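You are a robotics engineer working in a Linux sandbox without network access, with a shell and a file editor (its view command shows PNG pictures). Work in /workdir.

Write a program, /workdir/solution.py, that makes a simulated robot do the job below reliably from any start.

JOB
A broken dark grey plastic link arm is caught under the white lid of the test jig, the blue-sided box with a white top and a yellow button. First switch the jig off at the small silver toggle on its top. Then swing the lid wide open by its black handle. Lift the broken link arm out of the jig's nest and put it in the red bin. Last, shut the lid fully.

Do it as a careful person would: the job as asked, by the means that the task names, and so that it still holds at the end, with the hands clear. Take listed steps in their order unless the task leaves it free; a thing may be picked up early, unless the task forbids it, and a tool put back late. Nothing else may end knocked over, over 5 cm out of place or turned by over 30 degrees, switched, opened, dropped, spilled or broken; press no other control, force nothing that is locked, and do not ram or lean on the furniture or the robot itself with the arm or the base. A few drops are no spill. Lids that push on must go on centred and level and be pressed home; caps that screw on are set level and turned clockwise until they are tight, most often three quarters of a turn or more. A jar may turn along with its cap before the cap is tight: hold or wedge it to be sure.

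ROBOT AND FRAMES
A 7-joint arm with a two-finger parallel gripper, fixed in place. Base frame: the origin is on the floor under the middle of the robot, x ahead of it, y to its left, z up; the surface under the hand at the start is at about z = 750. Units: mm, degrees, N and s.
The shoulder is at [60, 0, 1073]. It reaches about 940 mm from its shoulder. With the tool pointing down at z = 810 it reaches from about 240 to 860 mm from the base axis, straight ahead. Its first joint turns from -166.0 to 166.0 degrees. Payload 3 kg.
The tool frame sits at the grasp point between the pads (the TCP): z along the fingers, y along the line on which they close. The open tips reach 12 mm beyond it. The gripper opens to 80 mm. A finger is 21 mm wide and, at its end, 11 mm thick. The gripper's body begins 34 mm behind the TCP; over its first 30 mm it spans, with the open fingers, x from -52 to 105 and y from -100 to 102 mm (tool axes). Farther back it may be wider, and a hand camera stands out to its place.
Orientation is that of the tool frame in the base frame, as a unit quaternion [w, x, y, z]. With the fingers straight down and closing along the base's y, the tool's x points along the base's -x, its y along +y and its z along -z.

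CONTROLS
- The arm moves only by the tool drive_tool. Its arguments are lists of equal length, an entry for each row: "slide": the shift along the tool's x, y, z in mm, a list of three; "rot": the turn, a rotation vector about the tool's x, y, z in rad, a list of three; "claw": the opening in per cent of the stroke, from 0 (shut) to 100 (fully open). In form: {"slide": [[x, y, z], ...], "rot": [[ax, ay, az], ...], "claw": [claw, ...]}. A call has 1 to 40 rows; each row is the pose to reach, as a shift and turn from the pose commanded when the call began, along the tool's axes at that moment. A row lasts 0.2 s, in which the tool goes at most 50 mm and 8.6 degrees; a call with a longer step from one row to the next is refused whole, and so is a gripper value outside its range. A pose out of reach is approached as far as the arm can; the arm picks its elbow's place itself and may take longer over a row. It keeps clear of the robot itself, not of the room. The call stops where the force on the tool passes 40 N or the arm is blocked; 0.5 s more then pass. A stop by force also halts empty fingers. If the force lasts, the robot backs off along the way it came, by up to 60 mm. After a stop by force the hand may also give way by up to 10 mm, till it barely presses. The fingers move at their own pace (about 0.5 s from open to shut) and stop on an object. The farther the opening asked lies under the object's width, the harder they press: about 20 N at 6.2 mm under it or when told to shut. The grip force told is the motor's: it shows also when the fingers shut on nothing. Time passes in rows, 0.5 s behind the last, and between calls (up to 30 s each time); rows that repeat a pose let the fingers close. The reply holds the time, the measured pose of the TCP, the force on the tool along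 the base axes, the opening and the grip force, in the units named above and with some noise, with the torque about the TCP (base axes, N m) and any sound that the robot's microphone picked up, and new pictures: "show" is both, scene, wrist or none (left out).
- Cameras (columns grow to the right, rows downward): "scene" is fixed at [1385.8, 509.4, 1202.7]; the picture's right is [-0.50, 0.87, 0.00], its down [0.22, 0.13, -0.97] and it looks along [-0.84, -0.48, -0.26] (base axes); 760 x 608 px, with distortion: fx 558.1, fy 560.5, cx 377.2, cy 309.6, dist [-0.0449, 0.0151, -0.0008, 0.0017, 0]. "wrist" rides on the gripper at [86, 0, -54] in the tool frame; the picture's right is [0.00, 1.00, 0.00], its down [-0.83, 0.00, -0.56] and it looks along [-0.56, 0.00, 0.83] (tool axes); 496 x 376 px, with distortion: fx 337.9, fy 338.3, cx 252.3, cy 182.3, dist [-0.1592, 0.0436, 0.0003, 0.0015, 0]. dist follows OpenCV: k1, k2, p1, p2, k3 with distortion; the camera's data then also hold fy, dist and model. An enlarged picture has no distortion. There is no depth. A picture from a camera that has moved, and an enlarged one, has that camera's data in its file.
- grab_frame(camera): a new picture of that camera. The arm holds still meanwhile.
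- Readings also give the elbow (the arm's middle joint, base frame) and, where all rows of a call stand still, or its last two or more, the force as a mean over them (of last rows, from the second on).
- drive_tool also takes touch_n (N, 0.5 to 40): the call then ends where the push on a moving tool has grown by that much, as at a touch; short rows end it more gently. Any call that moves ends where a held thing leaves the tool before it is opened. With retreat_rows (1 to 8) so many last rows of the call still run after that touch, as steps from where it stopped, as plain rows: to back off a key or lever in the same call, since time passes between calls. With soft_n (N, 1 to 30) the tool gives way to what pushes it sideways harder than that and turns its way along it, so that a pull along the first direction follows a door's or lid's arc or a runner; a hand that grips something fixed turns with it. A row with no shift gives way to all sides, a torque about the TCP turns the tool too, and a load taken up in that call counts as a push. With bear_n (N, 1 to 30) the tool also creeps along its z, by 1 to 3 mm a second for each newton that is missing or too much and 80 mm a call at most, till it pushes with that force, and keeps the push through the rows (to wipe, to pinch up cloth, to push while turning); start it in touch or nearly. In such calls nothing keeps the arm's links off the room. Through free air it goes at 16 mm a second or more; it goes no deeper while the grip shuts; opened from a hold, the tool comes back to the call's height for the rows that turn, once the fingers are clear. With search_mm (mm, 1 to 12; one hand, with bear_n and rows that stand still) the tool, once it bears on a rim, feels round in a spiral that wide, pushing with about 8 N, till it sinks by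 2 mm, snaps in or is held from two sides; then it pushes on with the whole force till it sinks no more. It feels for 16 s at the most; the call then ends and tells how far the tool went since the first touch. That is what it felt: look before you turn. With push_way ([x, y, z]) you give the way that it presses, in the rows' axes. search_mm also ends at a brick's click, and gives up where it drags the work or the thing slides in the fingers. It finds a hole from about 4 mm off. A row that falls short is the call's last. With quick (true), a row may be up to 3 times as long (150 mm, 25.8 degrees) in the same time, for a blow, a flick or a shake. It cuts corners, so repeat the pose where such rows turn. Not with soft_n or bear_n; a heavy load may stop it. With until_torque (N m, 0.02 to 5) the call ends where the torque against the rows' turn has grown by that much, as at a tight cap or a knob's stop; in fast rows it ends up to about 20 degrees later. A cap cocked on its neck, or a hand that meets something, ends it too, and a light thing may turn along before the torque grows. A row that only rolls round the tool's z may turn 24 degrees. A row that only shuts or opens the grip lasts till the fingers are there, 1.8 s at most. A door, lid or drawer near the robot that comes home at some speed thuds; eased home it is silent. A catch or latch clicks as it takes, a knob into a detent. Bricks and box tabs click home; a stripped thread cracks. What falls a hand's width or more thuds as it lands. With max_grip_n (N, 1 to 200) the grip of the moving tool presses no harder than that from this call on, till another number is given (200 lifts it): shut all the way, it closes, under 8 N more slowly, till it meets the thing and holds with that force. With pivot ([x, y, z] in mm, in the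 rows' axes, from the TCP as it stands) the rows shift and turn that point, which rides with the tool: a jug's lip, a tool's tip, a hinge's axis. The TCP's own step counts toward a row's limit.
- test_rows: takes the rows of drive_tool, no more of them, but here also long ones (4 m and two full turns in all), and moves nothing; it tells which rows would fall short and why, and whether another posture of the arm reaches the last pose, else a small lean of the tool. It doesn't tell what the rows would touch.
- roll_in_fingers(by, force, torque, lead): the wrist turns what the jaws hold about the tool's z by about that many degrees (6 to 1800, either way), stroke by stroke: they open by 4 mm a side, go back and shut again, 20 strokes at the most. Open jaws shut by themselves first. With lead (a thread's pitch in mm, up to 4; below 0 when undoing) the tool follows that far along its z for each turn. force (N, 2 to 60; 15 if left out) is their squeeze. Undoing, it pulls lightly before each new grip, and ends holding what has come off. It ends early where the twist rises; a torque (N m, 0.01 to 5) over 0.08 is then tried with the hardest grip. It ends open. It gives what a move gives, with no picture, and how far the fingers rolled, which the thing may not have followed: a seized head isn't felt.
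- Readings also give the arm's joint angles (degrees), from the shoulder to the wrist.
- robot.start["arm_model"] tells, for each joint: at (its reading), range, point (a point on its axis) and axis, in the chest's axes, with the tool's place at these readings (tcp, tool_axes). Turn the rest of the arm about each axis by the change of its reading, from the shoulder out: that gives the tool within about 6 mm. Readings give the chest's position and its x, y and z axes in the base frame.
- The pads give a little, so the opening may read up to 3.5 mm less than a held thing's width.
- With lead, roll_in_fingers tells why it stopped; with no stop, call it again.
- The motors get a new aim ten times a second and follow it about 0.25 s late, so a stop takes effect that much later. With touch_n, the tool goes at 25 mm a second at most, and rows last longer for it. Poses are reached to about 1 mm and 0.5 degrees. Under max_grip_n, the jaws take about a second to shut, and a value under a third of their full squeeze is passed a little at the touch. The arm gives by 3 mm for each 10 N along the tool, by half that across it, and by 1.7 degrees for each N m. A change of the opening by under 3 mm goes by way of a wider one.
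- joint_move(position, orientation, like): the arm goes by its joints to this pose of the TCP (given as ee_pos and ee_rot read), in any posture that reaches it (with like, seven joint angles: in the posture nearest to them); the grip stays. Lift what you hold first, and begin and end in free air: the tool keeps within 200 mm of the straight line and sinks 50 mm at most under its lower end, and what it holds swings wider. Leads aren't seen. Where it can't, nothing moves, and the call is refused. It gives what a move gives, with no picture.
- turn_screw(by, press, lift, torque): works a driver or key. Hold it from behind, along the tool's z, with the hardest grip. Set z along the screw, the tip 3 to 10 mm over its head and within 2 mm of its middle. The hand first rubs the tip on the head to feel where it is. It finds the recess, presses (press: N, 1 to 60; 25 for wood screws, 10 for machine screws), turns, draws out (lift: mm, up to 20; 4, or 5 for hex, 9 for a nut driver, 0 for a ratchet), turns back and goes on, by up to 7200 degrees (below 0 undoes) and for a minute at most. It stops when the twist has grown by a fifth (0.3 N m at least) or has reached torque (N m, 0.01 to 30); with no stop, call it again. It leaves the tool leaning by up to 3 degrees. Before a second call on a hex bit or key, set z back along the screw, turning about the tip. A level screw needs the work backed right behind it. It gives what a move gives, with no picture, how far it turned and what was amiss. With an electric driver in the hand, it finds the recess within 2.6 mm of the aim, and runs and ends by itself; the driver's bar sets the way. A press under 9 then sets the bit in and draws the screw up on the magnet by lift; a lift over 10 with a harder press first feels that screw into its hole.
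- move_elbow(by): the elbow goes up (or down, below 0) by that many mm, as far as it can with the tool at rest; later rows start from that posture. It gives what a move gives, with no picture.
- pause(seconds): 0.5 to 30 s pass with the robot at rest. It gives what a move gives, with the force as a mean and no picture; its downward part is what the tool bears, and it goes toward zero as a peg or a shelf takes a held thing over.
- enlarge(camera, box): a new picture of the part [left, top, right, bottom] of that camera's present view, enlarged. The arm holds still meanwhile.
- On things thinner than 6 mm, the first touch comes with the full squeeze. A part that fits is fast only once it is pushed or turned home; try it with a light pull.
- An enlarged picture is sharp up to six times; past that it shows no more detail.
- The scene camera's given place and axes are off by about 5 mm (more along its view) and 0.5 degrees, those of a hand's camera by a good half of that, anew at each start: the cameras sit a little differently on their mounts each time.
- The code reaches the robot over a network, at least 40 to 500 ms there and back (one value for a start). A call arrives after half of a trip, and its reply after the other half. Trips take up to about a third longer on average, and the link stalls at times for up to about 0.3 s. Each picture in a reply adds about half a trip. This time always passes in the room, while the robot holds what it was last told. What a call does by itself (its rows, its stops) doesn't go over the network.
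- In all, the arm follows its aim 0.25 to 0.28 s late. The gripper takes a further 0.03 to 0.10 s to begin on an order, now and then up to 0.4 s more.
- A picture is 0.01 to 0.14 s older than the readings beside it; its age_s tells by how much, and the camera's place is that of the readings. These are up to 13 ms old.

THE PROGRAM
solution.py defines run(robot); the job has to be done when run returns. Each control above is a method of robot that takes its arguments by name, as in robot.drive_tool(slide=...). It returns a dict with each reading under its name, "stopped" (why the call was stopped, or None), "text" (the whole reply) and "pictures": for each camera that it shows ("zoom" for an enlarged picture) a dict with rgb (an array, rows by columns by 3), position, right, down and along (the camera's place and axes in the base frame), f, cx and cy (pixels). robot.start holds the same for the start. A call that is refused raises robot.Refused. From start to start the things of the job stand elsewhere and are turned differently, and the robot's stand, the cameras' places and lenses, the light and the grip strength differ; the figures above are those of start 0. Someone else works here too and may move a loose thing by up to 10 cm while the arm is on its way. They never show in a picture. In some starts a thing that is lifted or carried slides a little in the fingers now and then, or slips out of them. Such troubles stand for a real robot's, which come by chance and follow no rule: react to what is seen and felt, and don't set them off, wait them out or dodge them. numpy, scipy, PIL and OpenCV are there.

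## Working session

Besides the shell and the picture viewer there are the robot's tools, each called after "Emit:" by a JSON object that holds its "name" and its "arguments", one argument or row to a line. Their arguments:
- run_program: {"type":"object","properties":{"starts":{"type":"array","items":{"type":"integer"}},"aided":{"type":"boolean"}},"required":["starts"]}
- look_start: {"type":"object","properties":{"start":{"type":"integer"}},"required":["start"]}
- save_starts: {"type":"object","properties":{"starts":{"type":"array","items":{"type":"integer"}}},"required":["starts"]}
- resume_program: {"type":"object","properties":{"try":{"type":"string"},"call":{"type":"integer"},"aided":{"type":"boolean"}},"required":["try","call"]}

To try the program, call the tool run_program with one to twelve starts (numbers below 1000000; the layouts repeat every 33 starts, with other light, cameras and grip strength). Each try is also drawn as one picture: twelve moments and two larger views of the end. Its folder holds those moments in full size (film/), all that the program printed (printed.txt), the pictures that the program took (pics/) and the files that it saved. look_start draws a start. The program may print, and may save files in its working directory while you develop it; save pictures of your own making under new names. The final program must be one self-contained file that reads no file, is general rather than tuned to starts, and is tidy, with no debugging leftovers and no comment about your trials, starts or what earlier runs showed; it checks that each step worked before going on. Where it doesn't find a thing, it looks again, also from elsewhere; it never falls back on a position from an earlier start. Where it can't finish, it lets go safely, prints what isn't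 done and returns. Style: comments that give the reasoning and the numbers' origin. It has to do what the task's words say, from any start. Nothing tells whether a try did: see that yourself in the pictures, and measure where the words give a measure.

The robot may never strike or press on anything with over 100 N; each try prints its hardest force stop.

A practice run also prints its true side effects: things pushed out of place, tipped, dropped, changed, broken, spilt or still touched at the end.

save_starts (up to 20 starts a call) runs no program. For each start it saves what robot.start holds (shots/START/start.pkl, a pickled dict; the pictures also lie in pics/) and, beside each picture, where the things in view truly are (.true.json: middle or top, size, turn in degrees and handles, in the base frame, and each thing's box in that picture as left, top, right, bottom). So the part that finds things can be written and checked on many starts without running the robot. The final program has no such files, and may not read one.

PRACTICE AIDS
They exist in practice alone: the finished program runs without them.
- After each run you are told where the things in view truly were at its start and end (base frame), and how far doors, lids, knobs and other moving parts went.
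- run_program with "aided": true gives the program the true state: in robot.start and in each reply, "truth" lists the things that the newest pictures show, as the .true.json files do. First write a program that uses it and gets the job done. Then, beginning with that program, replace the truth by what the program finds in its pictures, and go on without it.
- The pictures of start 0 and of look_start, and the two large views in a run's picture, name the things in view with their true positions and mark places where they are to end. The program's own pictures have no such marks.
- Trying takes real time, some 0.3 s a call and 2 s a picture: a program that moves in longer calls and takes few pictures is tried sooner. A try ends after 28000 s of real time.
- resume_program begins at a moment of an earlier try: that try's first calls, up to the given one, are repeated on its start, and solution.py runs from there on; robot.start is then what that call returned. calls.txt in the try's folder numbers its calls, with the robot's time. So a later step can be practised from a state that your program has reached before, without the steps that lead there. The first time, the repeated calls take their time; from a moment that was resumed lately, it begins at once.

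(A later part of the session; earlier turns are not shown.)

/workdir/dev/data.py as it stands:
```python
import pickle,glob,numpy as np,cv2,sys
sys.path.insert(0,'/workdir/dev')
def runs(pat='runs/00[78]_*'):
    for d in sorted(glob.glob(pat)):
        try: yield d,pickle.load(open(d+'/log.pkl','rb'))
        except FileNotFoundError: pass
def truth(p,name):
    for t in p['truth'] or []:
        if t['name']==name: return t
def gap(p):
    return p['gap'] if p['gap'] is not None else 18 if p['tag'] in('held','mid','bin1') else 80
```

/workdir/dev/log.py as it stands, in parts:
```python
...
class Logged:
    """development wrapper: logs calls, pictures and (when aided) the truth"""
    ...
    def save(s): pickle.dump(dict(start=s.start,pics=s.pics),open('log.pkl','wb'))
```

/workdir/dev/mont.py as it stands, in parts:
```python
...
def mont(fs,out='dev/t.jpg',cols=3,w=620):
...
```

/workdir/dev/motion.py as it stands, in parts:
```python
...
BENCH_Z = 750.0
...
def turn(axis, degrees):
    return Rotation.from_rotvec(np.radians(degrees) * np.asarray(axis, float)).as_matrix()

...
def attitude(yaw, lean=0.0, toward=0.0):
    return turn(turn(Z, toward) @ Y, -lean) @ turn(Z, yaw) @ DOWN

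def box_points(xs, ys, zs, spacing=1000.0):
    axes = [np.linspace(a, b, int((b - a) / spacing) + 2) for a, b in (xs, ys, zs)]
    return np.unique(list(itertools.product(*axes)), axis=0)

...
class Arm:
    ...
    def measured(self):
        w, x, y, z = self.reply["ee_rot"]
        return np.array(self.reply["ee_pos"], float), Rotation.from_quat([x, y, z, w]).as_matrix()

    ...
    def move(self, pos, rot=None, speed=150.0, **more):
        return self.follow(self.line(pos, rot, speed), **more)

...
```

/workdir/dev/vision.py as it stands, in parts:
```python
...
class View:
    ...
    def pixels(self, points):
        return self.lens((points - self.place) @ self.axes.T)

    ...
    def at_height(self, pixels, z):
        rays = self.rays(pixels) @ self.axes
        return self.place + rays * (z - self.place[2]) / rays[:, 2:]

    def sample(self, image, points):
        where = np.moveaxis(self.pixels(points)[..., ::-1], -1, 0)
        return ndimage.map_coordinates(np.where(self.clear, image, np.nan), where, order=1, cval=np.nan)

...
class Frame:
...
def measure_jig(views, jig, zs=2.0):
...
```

View /workdir/dev/t.jpg

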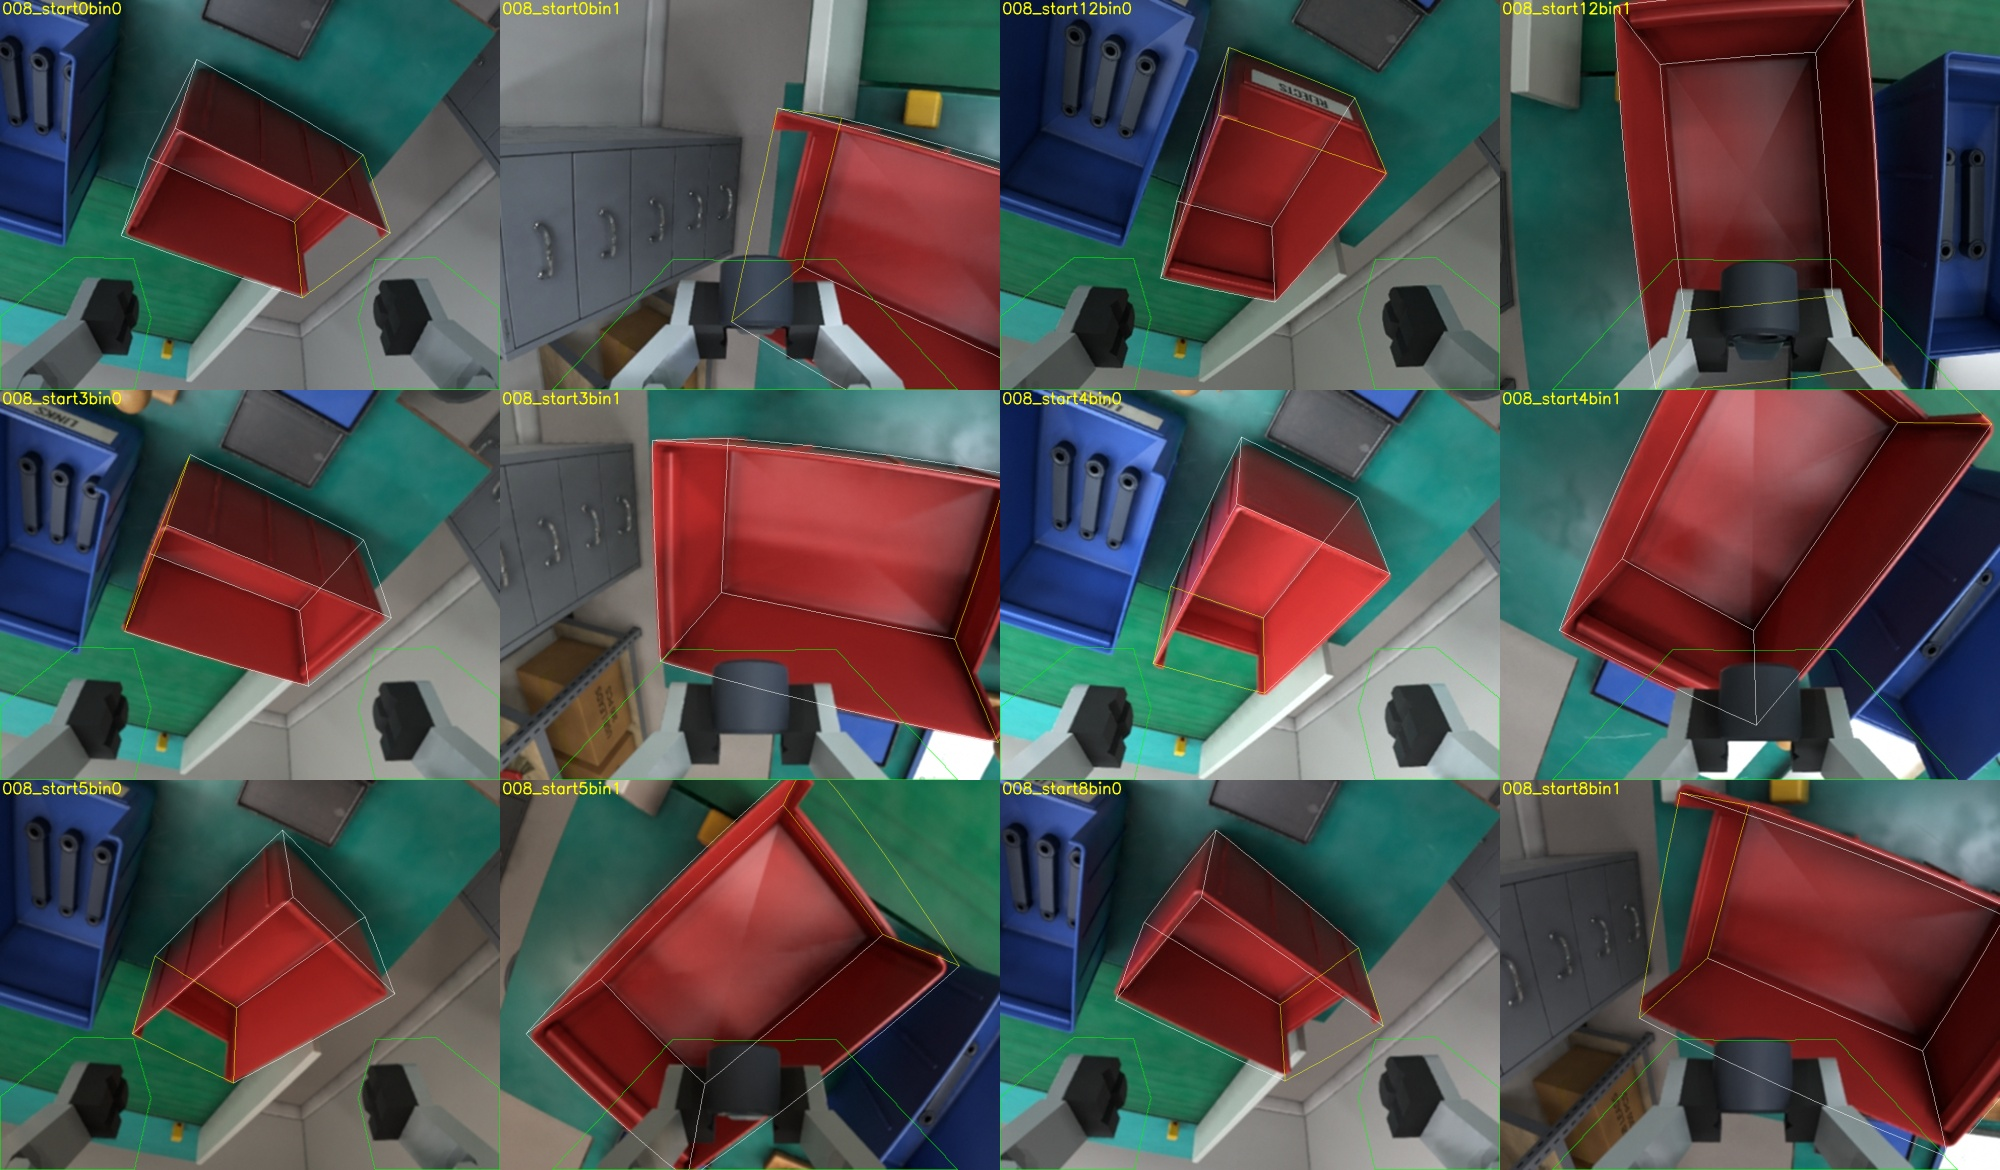

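```bash
cd /workdir; cat >> dev/vision.py <<'E'

def red(view):
    r, g, b = np.moveaxis(view.rgb, 2, 0)
    return (r > 1.35 * np.maximum(g, b) + 4) & (g - b < 0.2 * (r - b))

BIN_PARTS = [box_points((-74, 74), (-116, 116), (0, 62)), box_points((-74, 74), (112, 116), (0, 125)),
             box_points((-74, -70), (-116, 116), (0, 125)), box_points((70, 74), (-116, 116), (0, 125))]

def beyond_bin(view, frame, rays):
    distances = []
    for part in BIN_PARTS:
        local = (frame(part) - view.place) @ view.axes.T
        corners = local[:, :2] / np.maximum(local[:, 2:], 10.0)
        hull = corners[cv2.convexHull(corners.astype(np.float32), returnPoints=False)[:, 0]]
        normals = (np.roll(hull, -1, 0) - hull)[:, ::-1] * [1, -1]
        normals /= np.linalg.norm(normals, axis=1, keepdims=True)
        distances.append((rays[:, :2] @ normals.T - (hull * normals).sum(1)).max(1))
    return np.min(distances, 0) * view.focus[0]

def spot_bin(view):
    mask = cv2.morphologyEx((red(view) * view.clear).astype(np.uint8), cv2.MORPH_CLOSE, np.ones((5, 5), np.uint8))
    inner = cv2.erode(view.clear, np.ones((9, 9), np.uint8), borderValue=0)
    probes = np.argwhere(view.clear[::6, ::6])[:, ::-1] * 6
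    probe_rays = view.rays(probes)
    best, found = 0.0, None
    for contour in cv2.findContours(mask, cv2.RETR_EXTERNAL, cv2.CHAIN_APPROX_NONE)[0]:
        rim = contour[::4, 0]
        rim = rim[inner[rim[:, 1], rim[:, 0]] > 0]
        if cv2.contourArea(contour) < 2500 or len(rim) < 30:
            continue
        rays = view.rays(rim)
        filled = cv2.drawContours(np.zeros_like(mask), [contour], 0, 1, -1)[probes[:, 1], probes[:, 0]] > 0
        x, y, _ = view.at_height(probes[filled], BENCH_Z + 60).mean(0)
        for yaw in range(0, 360, 45):
            place = lambda state: Frame([state[0], state[1], BENCH_Z], state[2])
            fit = optimize.least_squares(lambda state: beyond_bin(view, place(state), rays), [x, y, yaw], loss="soft_l1", f_scale=2.0, max_nfev=25, xtol=1e-4)
            covered = beyond_bin(view, place(fit.x), probe_rays) < 0
            score = (covered & filled).sum() / (covered | filled).sum()
            if score > best:
                best, found = score, place(fit.x)
    return found, best

HINGE = np.array([0.0, 0.0, 15.0])
HANDLE = np.array([-108.7, 0.0, 31.4])

def lid_angle(view, jig):
    angles = np.arange(-6.0, 112.0, 0.5)
    scores = []
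    for angle in angles:
        bar = jig(HINGE + turn(Y, angle) @ HANDLE + np.outer(np.arange(-22, 23, 4), Y))
        aside = np.cross(bar[0] - view.place, jig.axes[:, 1])
        aside /= np.linalg.norm(aside)
        s = view.sample(view.rgb.max(2), bar[:, None] + np.outer([-6.5, -5.0, -3.0, -1.5, 0, 1.5, 3.0, 5.0, 6.5], aside))
        s = np.log(s + 20)
        scores.append(np.mean(np.minimum(s[:, :2].mean(1), s[:, -2:].mean(1)) - s[:, 2:-2].mean(1)))
    scores = np.nan_to_num(scores)
    k = scores.argmax()
    return angles[k], scores[k], scores[np.abs(angles - angles[k]) > 6].max()
E
cat > dev/t_bin.py <<'E'
import sys,time; sys.path.insert(0,'dev')
from data import *; from vision import *
np.set_printoptions(precision=2,suppress=True,linewidth=200)
for d,L in runs('runs/00[78]*'):
    P={p['tag']:p for p in L['pics'] if p['cam']=='wrist'}
    H=[truth(p,'tester lid') for p in L['pics'] if truth(p,'tester lid')][0]['pivot']; O=np.array(H)-[0,0,15]
    V=lambda t,m=np.zeros(6):View(P[t]['pic'],gap(P[t]),m)
    r=measure_jig([V(t) for t in ('jig0','jig1','jig2') if t in P],Frame(O+[2,2,0],1),1.); m=r[1]
    print(d)
    for t in P:
        if t.startswith(('survey','bin','inbin')):
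            T=truth(P[t],'reject bin'); t0=time.time()
            f,s=spot_bin(V(t,m))
            if f is not None: print('   ',t,round(s,2),(f.origin[:2]-T['centre'][:2]).round(1) if T else f.origin,round((f.yaw-T['yaw']+180)%360-180,1) if T else '',round(time.time()-t0,1),'s')
    print('   lid',[(t,truth(P[t],'tester lid')['now'],np.round(lid_angle(V(t,m),r[0]),2).tolist()) for t in P if t.startswith(('jig','open','shut','off'))])
E
python3 dev/t_bin.py
```

```text
runs/007_start0
    survey35 0.94 [4.7 2.8] 1.6 0.4 s
    survey0 0.94 [7.5 5.5] 0.4 0.5 s
   lid [('jig0', 11.8, [11.5, 1.19, 0.28]), ('jig1', 11.8, [11.5, 0.89, 0.23]), ('jig2', 11.8, [11.5, 0.92, 0.0]), ('off', 11.8, [11.5, 0.91, 0.01]), ('open', 99.8, [98.0, 0.43, 0.22])]
runs/007_start2
    survey35 0.95 [ 5.  -5.3] 0.0 0.3 s
    bin0 0.86 [11.   3.4] 0.5 0.4 s
    bin1 0.99 [-2.4 -2.2] 0.4 0.4 s
    inbin 0.98 [-2.8 -1.8] 0.4 0.3 s
   lid [('jig0', 11.8, [11.5, 1.28, 0.3]), ('jig1', 11.8, [11.5, 0.95, 0.24]), ('jig2', 11.8, [11.5, 0.94, 0.01]), ('off', 11.8, [12.0, 0.88, 0.01]), ('open', 96.2, [95.0, 0.61, 0.33]), ('open2', 96.2, [95.5, 0.62, 0.34]), ('shut', -0.0, [1.5, 0.88, 0.36])]
runs/008_start0
    survey25 0.94 [4.9 6.5] 0.3 0.2 s
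    bin0 0.95 [5.6 4.1] 0.1 0.2 s
    survey0 0.98 [7.3 7. ] 1.3 0.2 s
    bin1 0.98 [-4.4  5.6] -0.7 0.3 s
    inbin 0.96 [-3.2  5.5] -0.9 0.3 s
   lid [('jig0', 11.8, [11.5, 1.18, 0.27]), ('jig1', 11.8, [11.5, 0.89, 0.22]), ('jig2', 11.8, [11.5, 0.91, 0.01]), ('off', 11.8, [11.5, 0.89, 0.01]), ('open', 100.4, [96.0, 0.48, 0.24]), ('open2', 100.4, [96.0, 0.45, 0.25]), ('shut', -0.0, [-0.5, 1.17, 0.31])]
runs/008_start12
    survey25 0.91 [6.1 7.6] 2.9 0.3 s
    bin0 0.96 [6.3 5.5] -0.2 0.4 s
    survey0 0.77 [ 9.4 66.5] 12.2 0.4 s
    bin1 0.99 [41.4  4.7] -0.4 0.5 s
    inbin 0.98 [-3.   0.3] 0.2 0.4 s
   lid [('jig0', 11.8, [11.5, 1.24, 0.25]), ('jig1', 11.8, [11.5, 0.92, 0.17]), ('jig2', 11.8, [11.5, 1.0, 0.01]), ('off', 11.8, [11.0, 1.0, 0.02]), ('open', 101.6, [96.5, 0.45, 0.22]), ('open2', 101.6, [96.5, 0.4, 0.22]), ('shut', -0.0, [0.0, 1.19, 0.49])]
runs/008_start3
    survey25 0.94 [5.7 0.2] -0.1 0.4 s
    bin0 0.96 [ 6.3 -0.6] -0.6 0.5 s
    survey0 0.93 [ 49.3 -16.3] 96.7 0.3 s
    bin1 0.97 [-2.3 -1.7] 0.1 0.5 s
    inbin 0.98 [-2.7 -1.3] -0.7 0.4 s
   lid [('jig0', 11.8, [11.5, 1.14, 0.27]), ('jig1', 11.8, [11.5, 0.84, 0.14]), ('jig2', 11.8, [10.5, 0.91, 0.01]), ('off', 11.8, [11.0, 0.9, 0.02]), ('open', 102.1, [100.5, 0.32, 0.22]), ('open2', 102.1, [100.5, 0.27, 0.25]), ('shut', 9.7, [9.5, 1.14, 0.3])]
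runs/008_start4
    survey25 0.91 [8.  5.2] 1.6 0.3 s
    bin0 0.94 [7.3 3.1] -0.3 0.2 s
    survey0 0.94 [-3.4 31.7] -164.2 0.2 s
    bin1 0.99 [ 0.7 -1.1] 0.4 0.3 s
    inbin 0.99 [ 0.6 -0.8] 0.3 0.3 s
   lid [('jig0', 11.8, [11.5, 1.12, 0.28]), ('jig1', 11.8, [11.5, 0.87, 0.24]), ('jig2', 11.8, [11.0, 0.9, 0.03]), ('off', 11.8, [11.0, 0.9, 0.02]), ('open', 102.4, [97.5, 0.43, 0.21]), ('open2', 102.4, [97.5, 0.41, 0.19]), ('shut', -0.0, [-0.5, 1.16, 0.25])]
runs/008_start5
    survey25 0.95 [6.8 0.4] 0.6 0.2 s
    bin0 0.93 [10.8  1.5] 0.9 0.2 s
    survey0 0.97 [9.6 4. ] 1.9 0.2 s
    bin1 0.98 [ 0.1 -1.3] 0.4 0.3 s
    inbin 0.98 [-0.2 -1. ] 0.3 0.3 s
   lid [('jig0', 11.8, [11.5, 1.17, 0.42]), ('jig1', 11.8, [11.5, 0.81, 0.38]), ('jig2', 11.8, [11.0, 0.75, 0.01]), ('off', 11.8, [11.0, 0.74, 0.01]), ('open', 102.5, [101.0, 0.36, 0.2]), ('open2', 102.5, [100.5, 0.32, 0.2]), ('shut', -0.0, [-0.5, 1.07, 0.31])]
runs/008_start8
    survey25 0.93 [6.3 5. ] 0.3 0.3 s
    bin0 0.94 [6.8 4. ] 0.3 0.3 s
    survey0 0.95 [9.8 5.8] 0.5 0.3 s
    bin1 0.98 [-2.5  2.6] -0.1 0.3 s
    inbin 0.97 [-1.9  2.5] 0.0 0.3 s
   lid [('jig0', 11.8, [11.5, 1.14, 0.26]), ('jig1', 11.8, [11.5, 0.9, 0.23]), ('jig2', 11.8, [11.0, 0.9, 0.01]), ('off', 11.8, [11.0, 0.85, 0.01]), ('open', 99.5, [94.5, 0.56, 0.24]), ('open2', 99.5, [95.0, 0.48, 0.2]), ('shut', -0.0, [-0.5, 1.14, 0.34])]
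```

```bash
cd /workdir; python3 - <<'E'
import sys; sys.path.insert(0,'dev')
from data import *; from vision import *; from mont import mont
ims=[]
for d,L in runs('runs/008*'):
    P={p['tag']:p for p in L['pics'] if p['cam']=='wrist'}
    H=[truth(p,'tester lid') for p in L['pics'] if truth(p,'tester lid')][0]['pivot']; O=np.array(H)-[0,0,15]
    V=lambda t,m=np.zeros(6):View(P[t]['pic'],gap(P[t]),m)
    r=measure_jig([V(t) for t in ('jig0','jig1','jig2') if t in P],Frame(O+[2,2,0],1),1.); m=r[1]
    p=P['open']; v=V('open',m); a=truth(p,'tester lid')['now']
    im=cv2.resize(p['pic']['rgb'][...,::-1],None,fx=3,fy=3,interpolation=cv2.INTER_CUBIC)
    for ang,c in((a,(0,255,255)),(lid_angle(v,r[0])[0],(0,0,255))):
        pts=v.pixels(r[0](HINGE+turn(Y,ang)@HANDLE+np.outer([-30,0,30],Y)))*3+1
        cv2.polylines(im,[pts.astype(np.int32)],False,c,1)
    ims.append(im[150:850,0:900])
mont(ims,cols=3,w=600)
E
```

```text
(no output)
```

View /workdir/dev/t.jpg

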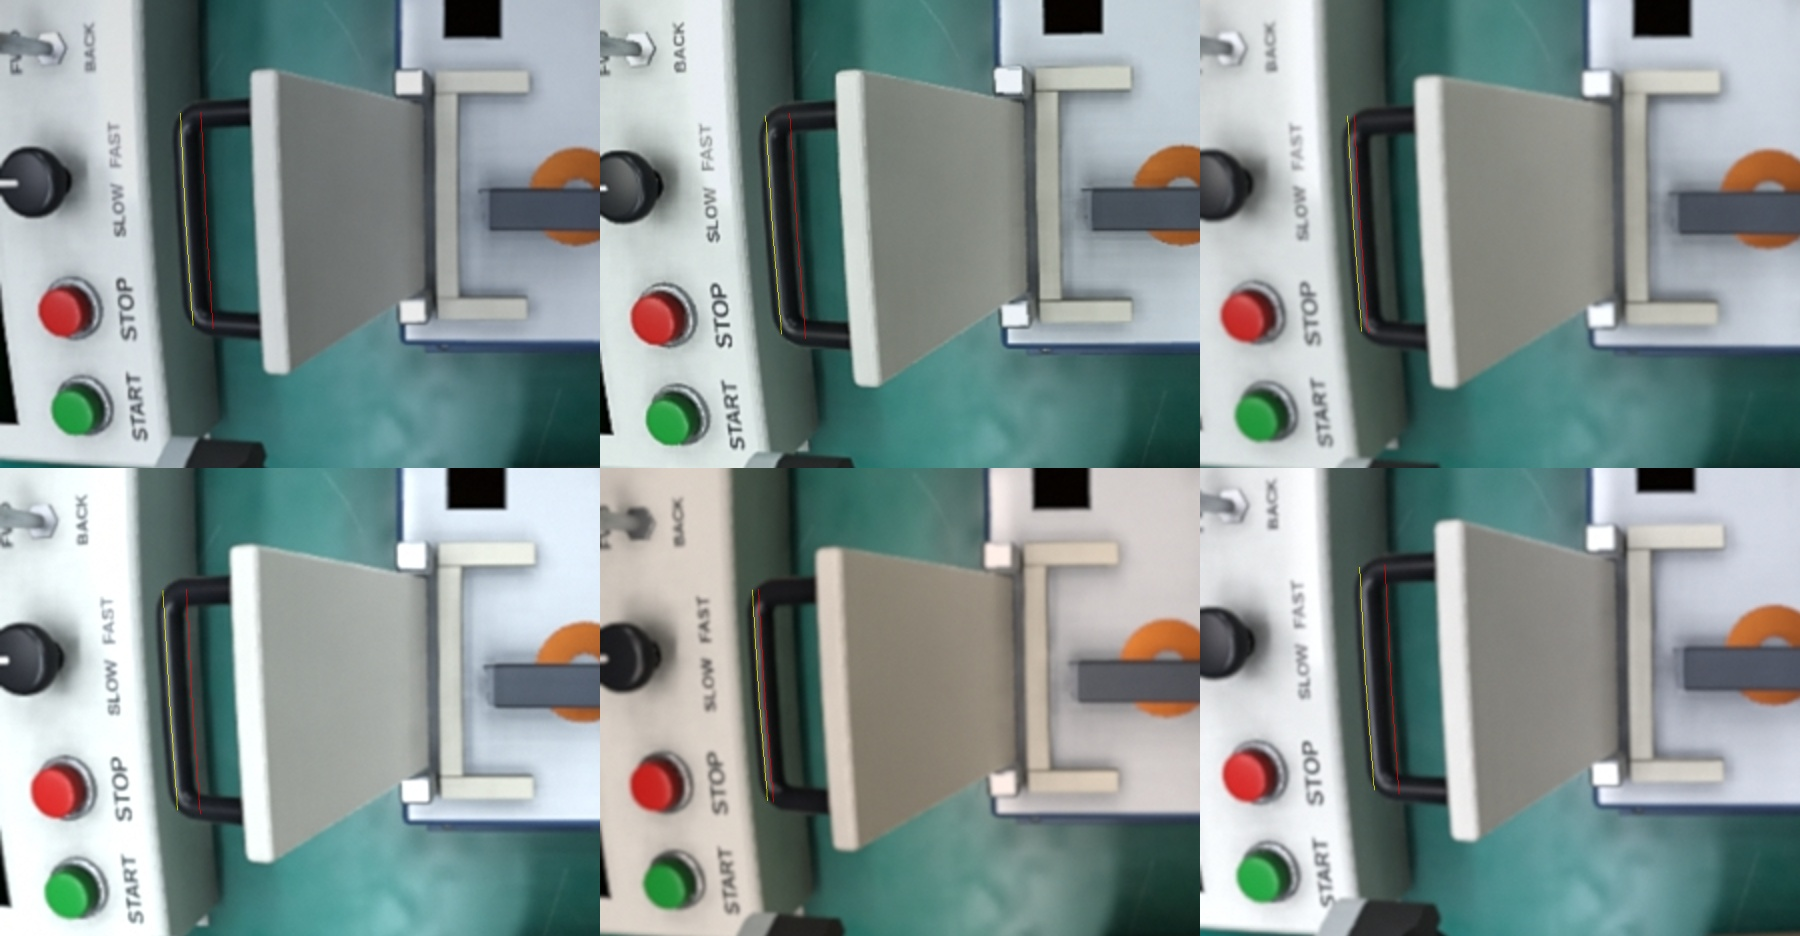

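```bash
cd /workdir; cat > dev/t_lid.py <<'E'
import sys; sys.path.insert(0,'dev')
from data import *; from vision import *; from mont import mont
rows=[]
for d,L in runs('runs/008*'):
    P={p['tag']:p for p in L['pics'] if p['cam']=='wrist'}
    H=[truth(p,'tester lid') for p in L['pics'] if truth(p,'tester lid')][0]['pivot']; O=np.array(H)-[0,0,15]
    V=lambda t,m=np.zeros(6):View(P[t]['pic'],gap(P[t]),m)
    r=measure_jig([V(t) for t in ('jig0','jig1','jig2') if t in P],Frame(O+[2,2,0],1),1.); m=r[1]
    tiles=[]
    for t in('jig0','jig2','shut','open','open2'):
        v=V(t,m); a=truth(P[t],'tester lid')['now']
        xs=np.arange(-135,-85,.125); zs=np.arange(45,-10,-.125)
        G=np.stack(np.broadcast_arrays(xs[None,:,None],np.array([-10,0,10.])[None,None],zs[:,None,None]),-1)
        s=np.nan_to_num(v.sample(v.white,r[0](HINGE+G@turn(Y,a).T)).mean(2))
        tiles.append(s)
    im=np.dstack([tiles[0],tiles[1],tiles[3]]).astype(np.uint8); im=np.ascontiguousarray(im)
    f=lambda x,z:(int((x+135)*8),int((45-z)*8))
    cv2.circle(im,f(-108.7,31.4),32,(255,255,255)); cv2.rectangle(im,f(-120,10),f(0,0),(0,0,0))
    rows.append(im)
cv2.imwrite('dev/t.jpg',np.vstack([np.hstack(rows[:3]),np.hstack(rows[3:])]))
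E
python3 dev/t_lid.py
```

```text
(no output)
```

View /workdir/dev/t.jpg

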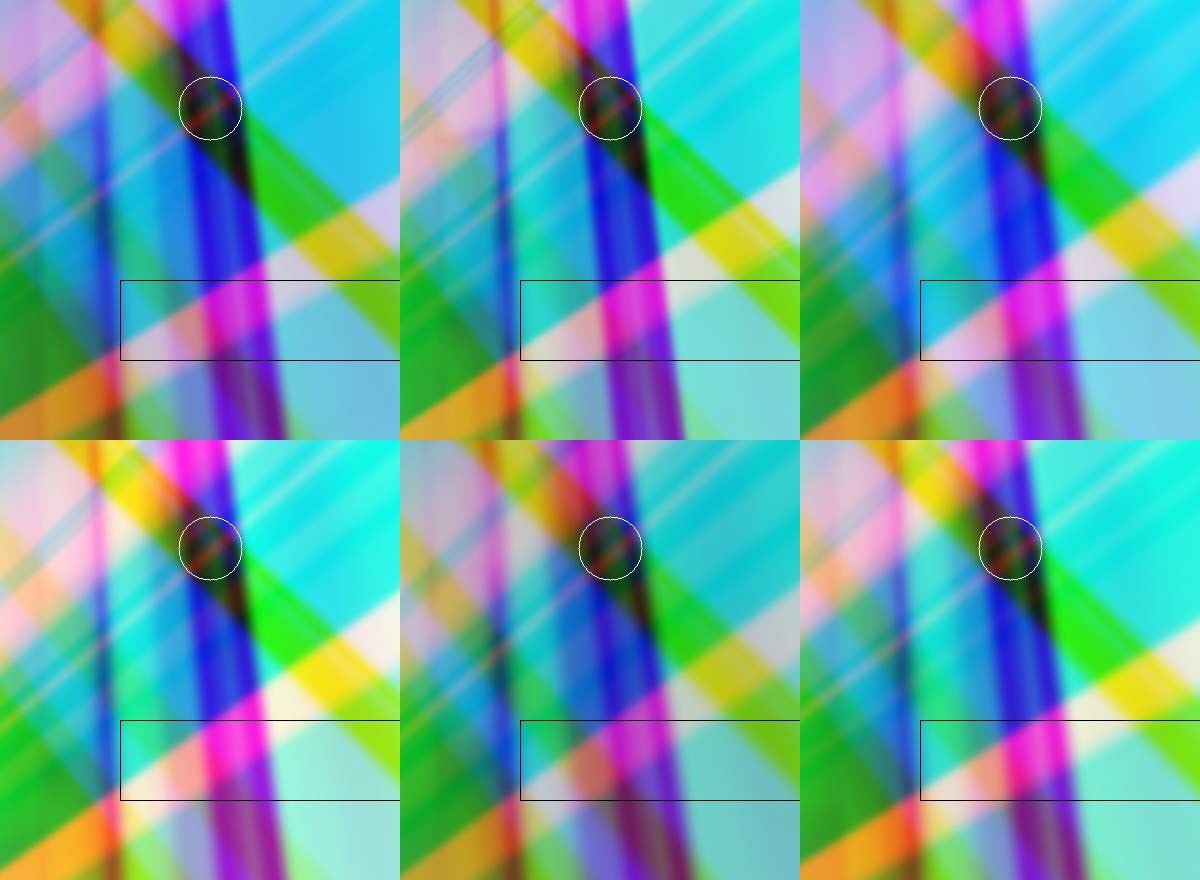

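```bash
cd /workdir; sed -n '70,80p' runs/008_start3/calls.txt | cut -c1-150; cat > dev/e6.py <<'E'
def run(robot):
    r=Logged(robot)
    try: job(r)
    finally: r.save()
def job(r):
    a=Arm(r); r.grab_frame(camera='wrist'); print(r.truth['tester lid'])
    H=np.array(r.truth['tester lid']['pivot']); SIDE=attitude(90)
    def pose(th,end=103,lean=25,out=0):
        R=turn(Y,(end-88)*th/end)@turn(X,-(20+(lean-20)*th/end))@SIDE
        return H+turn(Y,th)@[-108.7,5,31.4+out]-5*R[:,2],R
    for opening,out in((17,0),(17,-3),(17,3),(24,0),(24,3),(24,-3),(12,-1.5),(30,3),(30,0),(17,-6),(17,6)):
        now=r.truth['tester lid']['now']
        p,R=pose(now,out=out)
        a.move(p-35*R[:,2],R,opening=opening); s=a.move(p+3*R[:,2],R,speed=10,touch_n=3)
        q=a.measured()[0]; F=np.array(a.reply['wrist_force'])
        a.move(p-35*R[:,2],R); r.grab_frame(camera='scene')
        print(opening,out,bool(s),'short',((q-p)@R).round(1),'F tool',(F@R).round(1),now,'->',r.truth['tester lid']['now'])
        if s: print(s)
E
cat dev/motion.py dev/log.py dev/e6.py > solution.py
```

```text
(no output)
```

```bash
cd /workdir; tail -16 runs/008_start3/calls.txt | cut -c1-150
```

```text
50 100.8 s drive_tool
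51 101.0 s grab_frame
52 105.2 s drive_tool
53 106.2 s move_elbow
54 109.9 s drive_tool
55 110.9 s move_elbow
56 111.1 s grab_frame
57 112.7 s drive_tool
58 116.1 s drive_tool
59 118.0 s drive_tool
60 126.5 s drive_tool
61 127.8 s drive_tool
62 129.7 s drive_tool
63 131.4 s drive_tool
64 136.7 s drive_tool
65 136.9 s grab_frame
```

Emit:
{"name": "resume_program", "arguments": {
  "try": "008_start3",
  "call": 56,
  "aided": true
}}

```text
start 3: the program ran to its end; ended at 181 s after 45 calls; force stops 0; side effects: none; picture: runs/009_start3/film.png
truly, at the start (base frame, mm): pad tester switch middle [594.0, -578.0, 799.0], turned to 22.0 degrees (shut -22.0, open 22.0); tester lid middle [610.0, -475.0, 814.0], turned to 11.8 degrees (shut 0.0, open 105.0); broken link arm middle [593.0, -470.0, 793.0], turned 0.0 degrees; reject bin middle [790.0, 353.0, 812.0], turned -2.0 degrees; empty pulp tray middle [565.0, -230.0, 801.0], turned -88.0 degrees
truly, at the end (base frame, mm): pad tester switch middle [582.0, -578.0, 799.0], turned to -22.0 degrees (shut -22.0, open 22.0); tester lid middle [683.0, -475.0, 860.0], turned to 100.6 degrees (shut 0.0, open 105.0); broken link arm middle [800.0, 375.0, 762.0], turned 177.0 degrees; reject bin middle [790.0, 353.0, 813.0], turned -2.0 degrees; speed dial middle [828.0, -485.0, 825.0], turned to 0.0 degrees (shut -120.0, open 120.0); stop button middle [825.0, -428.0, 819.0], slid to -0.0 (shut 0.0, open 4.0); start button middle [825.0, -382.0, 819.0], slid to -0.0 (shut 0.0, open 4.0); direction switch middle [834.0, -542.0, 824.0], turned to 22.0 degrees (shut -22.0, open 22.0); lamp switch middle [888.0, -542.0, 824.0], turned to 22.0 degrees (shut -22.0, open 22.0); emergency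 stop knob middle [845.0, -608.0, 840.0], slid to 0.0 (shut 0.0, open 8.0); small usb plug middle [768.0, -275.0, 753.0], turned -90.0 degrees; lead tester switch middle [859.0, -265.0, 799.0], turned to -22.0 degrees (shut -22.0, open 22.0); test button middle [530.0, -578.0, 794.0], slid to -0.0 (shut 0.0, open 4.0); wide cable end middle [740.0, -671.0, 754.0], turned 111.0 degrees; wide cable end middle [675.0, -687.0, 754.0], turned 125.0 degrees; short usb lead middle [704.0, -211.0, 752.0]
truly, parts that move: pad tester switch turns from -22 (shut) to 22 (open) degrees: 22 at the start, -22 to 22 on the way, -22 at the end; tester lid turns from 0 (shut) to 105 (open) degrees: 11.8 at the start, 11.7 to 102.2 on the way, 100.6 at the end; swivel collar turns from -90 (shut) to 90 (open) degrees: -0 at the start, -0 to -0 on the way, -0 at the end; check scale tare button slides from 0 (shut) to 2 (open) mm: -0 at the start, -0 to -0 on the way, -0 at the end; test button slides from 0 (shut) to 4 (open) mm: -0 at the start, -0 to -0 on the way, -0 at the end; speed dial turns from -120 (shut) to 120 (open) degrees: 0 at the start, 0 to 0 on the way, 0 at the end; direction switch turns from -22 (shut) to 22 (open) degrees: 22 at the start, 22 to 22 on the way, 22 at the end; stop button slides from 0 (shut) to 4 (open) mm: -0 at the start, -0 to -0 on the way, -0 at the end
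{'name': 'tester lid', 'centre': [685.0, -475.0, 860.0], 'handles': [[724.0, -475.0, 900.0]], 'moves': 'turns', 'axis': [0.0, 1.0, 0.0], 'pivot': [670.0, -475.0, 800.0], 'now': 101.8, 'shut_open': [0.0, 105.0]}
17 0 True short [-0.8  0.3 -7.9] F tool [ 1.7  1.  -0.8] 101.8 -> 101.7
stopped in row 15: the force on the tool changed by as much as was asked; the commanded pose now lies on the row's line, as far along as the tool got
17 -3 True short [ 0.1  0.9 -7.8] F tool [ 0.5 -0.5 -1.1] 101.7 -> 101.5
stopped in row 16: the force on the tool changed by as much as was asked; the commanded pose now lies on the row's line, as far along as the tool got
17 3 False short [ -2.7   1.4 -31.9] F tool [ 0.3 -0.1  0.2] 101.5 -> 101.5
24 0 True short [ 0.7  1.1 -7.3] F tool [ 0.7  0.1 -0.6] 101.5 -> 101.4
stopped in row 15: the force on the tool changed by as much as was asked; the commanded pose now lies on the row's line, as far along as the tool got
24 3 True short [-0.   1.4 -7.3] F tool [ 0.7  0.3 -0.5] 101.4 -> 101.4
stopped in row 15: the force on the tool changed by as much as was asked; the commanded pose now lies on the row's line, as far along as the tool got
24 -3 True short [ 0.1  0.9 -7.8] F tool [ 1.1  0.8 -0.5] 101.4 -> 100.9
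stopped in row 16: the force on the tool changed by as much as was asked; the commanded pose now lies on the row's line, as far along as the tool got
12 -1.5 True short [ 0.   0.4 -7.2] F tool [ 1.7  1.3 -0.4] 100.9 -> 100.4
stopped in row 15: the force on the tool changed by as much as was asked; the commanded pose now lies on the row's line, as far along as the tool got
30 3 True short [-0.9  0.7 -6.9] F tool [ 0.5  0.5 -1.8] 100.4 -> 100.1
stopped in row 16: the force on the tool changed by as much as was asked; the commanded pose now lies on the row's line, as far along as the tool got
30 0 True short [-0.2  1.2 -6.7] F tool [ 0.1  0.7 -1.6] 100.1 -> 99.7
stopped in row 17: the force on the tool changed by as much as was asked; the commanded pose now lies on the row's line, as far along as the tool got
17 -6 True short [ -0.4   0.5 -16.7] F tool [ 0.6 -1.  -0.6] 99.7 -> 100.0
stopped in row 12: the force on the tool changed by as much as was asked; the commanded pose now lies on the row's line, as far along as the tool got
17 6 False short [-0.9  0.4  2.7] F tool [ 0.8 -0.6 -0.4] 100.0 -> 100.6
```

```bash
cd /workdir; grep -v picture runs/009_start3/calls_log.txt | cut -c1-260; ls runs/009_start3/film
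```

```text
112.5  5  [731.2, -453.3, 935.2] F [-0.7, -0.1, 1.1] gap 17.4 0.0 j [-24, 72, -11, 26, -18, 82, -118]  
116.3  19 {'touch_n': 3} [725.6, -463.8, 911.0] F [-0.6, -1.2, 1.7] gap 17.5 0.1 j [-21, 75, -28, 27, -2, 80, -122] stopped in row 15: the force on the tool changed by as much as was asked; the commanded pose now lies on the r 
117.4  1  [730.9, -453.0, 934.2] F [-0.1, -0.4, 0.3] gap 17.4 0.0 j [-19, 72, -28, 30, -2, 80, -121]  
118.6  1  [729.8, -452.9, 935.4] F [-0.2, -1.0, -0.4] gap 17.4 0.1 j [-18, 71, -30, 32, -1, 79, -122]  
122.4  20 {'touch_n': 3} [722.0, -464.7, 912.2] F [0.8, 0.0, 1.0] gap 17.5 0.4 j [-18, 70, -29, 38, -1, 75, -122] stopped in row 16: the force on the tool changed by as much as was asked; the commanded pose now lies on the r 
123.5  1  [728.3, -451.2, 933.7] F [0.4, 0.3, 0.9] gap 17.4 0.1 j [-17, 69, -29, 37, -2, 77, -121]  
124.9  1  [732.5, -451.4, 933.4] F [0.2, 0.0, 0.3] gap 17.4 0.1 j [-19, 73, -29, 29, -1, 81, -122]  
126.4  19 {'touch_n': 3} [732.3, -452.0, 931.3] F [0.1, -0.4, -0.1] gap 17.4 0.1 j [-19, 73, -29, 28, -1, 81, -122]  ['out of reach, approached as far as the arm can: row 4 (row 4: the arm is stretched; short by 3.0 mm and 0.0 degrees)']
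128.8  1  [732.4, -453.3, 935.0] F [0.6, 0.4, 0.1] gap 17.4 0.1 j [-20, 73, -27, 27, -3, 81, -121]  
130.1  1  [731.0, -453.9, 934.7] F [0.0, -0.6, -0.4] gap 24.3 0.1 j [-21, 74, -26, 26, -3, 82, -121]  
133.8  19 {'touch_n': 3} [724.3, -465.5, 911.6] F [0.1, -0.4, 0.9] gap 24.3 0.2 j [-20, 71, -26, 35, -5, 76, -121] stopped in row 15: the force on the tool changed by as much as was asked; the commanded pose now lies on the r 
134.9  1  [730.0, -454.9, 935.9] F [0.1, -0.7, 0.5] gap 24.3 0.1 j [-19, 70, -26, 33, -5, 79, -121]  
136.7  1  [731.1, -454.2, 935.3] F [0.1, 0.9, 0.3] gap 24.3 0.1 j [-21, 73, -26, 27, -4, 81, -121]  
140.8  20 {'touch_n': 3} [726.7, -464.8, 910.9] F [-0.1, -0.4, 0.8] gap 24.4 0.3 j [-22, 76, -27, 25, -2, 80, -121] stopped in row 15: the force on the tool changed by as much as was asked; the commanded pose now lies on the r 
142.0  1  [732.3, -451.5, 933.5] F [0.4, -0.4, 0.5] gap 24.3 0.1 j [-19, 72, -28, 30, -2, 80, -121]  
143.4  1  [727.9, -452.9, 935.2] F [0.6, 0.4, -0.4] gap 24.3 0.0 j [-17, 68, -29, 38, -2, 76, -121]  
147.3  20 {'touch_n': 3} [721.4, -464.7, 912.4] F [-0.5, -0.8, 1.1] gap 24.4 0.2 j [-18, 69, -28, 40, -3, 73, -121] stopped in row 16: the force on the tool changed by as much as was asked; the commanded pose now lies on the r 
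148.3  1  [727.6, -453.2, 935.6] F [0.3, -0.3, -1.2] gap 24.3 0.1 j [-17, 68, -28, 38, -3, 76, -121]  
150.1  1  [727.9, -452.9, 936.0] F [-0.1, 1.1, -0.5] gap 12.3 0.1 j [-17, 68, -28, 38, -3, 76, -121]  
153.8  20 {'touch_n': 3} [722.3, -464.9, 911.9] F [-1.0, -1.4, 1.4] gap 12.3 0.0 j [-18, 69, -28, 39, -3, 74, -121] stopped in row 15: the force on the tool changed by as much as was asked; the commanded pose now lies on the r 
154.9  1  [727.8, -453.3, 936.0] F [-0.2, 0.2, 0.2] gap 12.3 0.1 j [-17, 68, -28, 38, -3, 76, -121]  
156.1  1  [731.2, -452.8, 935.6] F [0.4, 0.8, -0.1] gap 30.3 0.0 j [-19, 70, -28, 33, -3, 79, -121]  
160.0  20 {'touch_n': 3} [725.4, -464.2, 911.0] F [0.0, 0.3, 1.9] gap 30.4 0.2 j [-19, 72, -27, 34, -3, 76, -121] stopped in row 16: the force on the tool changed by as much as was asked; the commanded pose now lies on the r 
161.0  1  [731.7, -452.9, 934.9] F [-0.4, -1.5, -1.8] gap 30.3 0.0 j [-19, 71, -27, 31, -3, 80, -121]  
162.3  1  [729.7, -452.1, 936.7] F [0.4, -0.7, 0.6] gap 30.3 0.1 j [-18, 68, -27, 36, -4, 77, -121]  
166.4  20 {'touch_n': 3} [721.5, -464.9, 912.0] F [-0.3, 0.6, 1.6] gap 30.3 0.0 j [-18, 69, -27, 40, -4, 74, -121] stopped in row 17: the force on the tool changed by as much as was asked; the commanded pose now lies on the r 
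167.3  1  [728.2, -452.8, 935.2] F [0.4, -0.4, 0.2] gap 30.3 0.1 j [-18, 68, -27, 38, -4, 76, -121]  
169.1  1  [721.9, -452.9, 937.3] F [0.4, 0.5, -0.2] gap 17.3 0.1 j [-16, 64, -27, 45, -5, 73, -121]  
172.2  20 {'touch_n': 3} [717.8, -460.5, 921.9] F [1.2, -0.3, 0.5] gap 17.4 0.0 j [-17, 65, -27, 46, -5, 72, -121] stopped in row 12: the force on the tool changed by as much as was asked; the commanded pose now lies on the r 
173.4  1  [720.7, -452.8, 938.1] F [0.4, 0.5, 0.3] gap 17.3 0.1 j [-16, 63, -27, 47, -5, 72, -120]  
174.8  1  [733.2, -452.2, 937.0] F [0.6, -0.4, -0.5] gap 17.3 0.1 j [-20, 72, -26, 29, -4, 80, -121]  
179.5  20 {'touch_n': 3} [725.7, -468.2, 902.3] F [0.8, -0.6, 0.5] gap 17.3 0.0 j [-20, 74, -27, 31, -2, 76, -121]  
180.6  2  [733.3, -452.5, 936.2] F [0.2, -0.4, -0.7] gap 17.3 0.0 j [-19, 72, -28, 29, -2, 80, -121]  
00_0s.png
01_21s.png
02_31s.png
03_53s.png
04_69s.png
05_88s.png
06_100s.png
07_118s.png
08_135s.png
09_155s.png
10_168s.png
11_181s.png
```

```bash
cd /workdir; python3 - <<'E'
import sys; sys.path.insert(0,'dev')
from data import *; from vision import *; from mont import mont
ims=[]
for d,L in runs('runs/00[78]*'):
    for p in L['pics']:
        if p['cam']=='wrist' and (p['tag'].startswith('lost') or p['tag']=='inbin' or (p['tag']=='nest' and d[-1] in '25')):
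            T=truth(p,'broken link arm'); v=View(p['pic'],80)
            im=p['pic']['rgb'][...,::-1].copy(); cv2.putText(im,d[5:]+p['tag'],(4,16),0,.6,(0,255,255),2); ims.append(im)
            if T:
                c=np.array(T['centre']); ax=turn(Z,T['yaw'])
                pts=c+np.array([[10,0,0],[10,18,-8],[10,-18,-8]])@ax.T
                print(d,p['tag'],T['centre'],T['yaw'],T['tilt'],[np.nan_to_num(np.array([v.sample(v.rgb[...,k],q[None])[0] for k in range(3)])).astype(int).tolist() for q in pts])
mont(ims,cols=4,w=496)
E
```

```text
runs/007_start0 lost [461.0, 177.0, 759.0] 92.0 90 [[49, 56, 67], [21, 58, 57], [29, 43, 44]]
runs/007_start2 nest [643.0, -470.0, 793.0] 0.0 0 [[95, 104, 123], [192, 200, 213], [218, 134, 65]]
runs/007_start2 inbin [885.0, 279.0, 762.0] 161.0 0 [[71, 74, 83], [66, 31, 32], [127, 66, 70]]
runs/008_start0 inbin [833.0, 389.0, 763.0] 162.0 90 [[67, 71, 84], [122, 39, 39], [71, 39, 41]]
runs/008_start12 nest [593.0, -370.0, 793.0] 0.0 0 [[104, 115, 124], [172, 134, 107], [242, 155, 68]]
runs/008_start12 lost [402.0, -278.0, 758.0] 41.0 0 [[83, 93, 102], [41, 71, 69], [71, 118, 113]]
runs/008_start12 lost2 [402.0, -278.0, 758.0] 41.0 0 [[85, 95, 105], [32, 68, 65], [74, 126, 123]]
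runs/008_start12 inbin [830.0, 395.0, 762.0] -179.0 0 [[62, 66, 71], [69, 40, 41], [106, 56, 57]]
runs/008_start3 inbin [786.0, 341.0, 762.0] 172.0 180 [[85, 88, 100], [149, 46, 45], [110, 38, 38]]
runs/008_start4 inbin [776.0, 380.0, 762.0] -120.0 180 [[79, 83, 94], [123, 67, 69], [108, 55, 58]]
runs/008_start5 nest [593.0, -470.0, 793.0] 0.0 0 [[108, 110, 119], [227, 219, 219], [227, 134, 65]]
runs/008_start5 inbin [858.0, 349.0, 763.0] -133.0 90 [[70, 66, 70], [117, 53, 52], [96, 43, 42]]
runs/008_start8 inbin [831.0, 342.0, 762.0] 178.0 0 [[53, 54, 64], [104, 37, 38], [61, 20, 21]]
```

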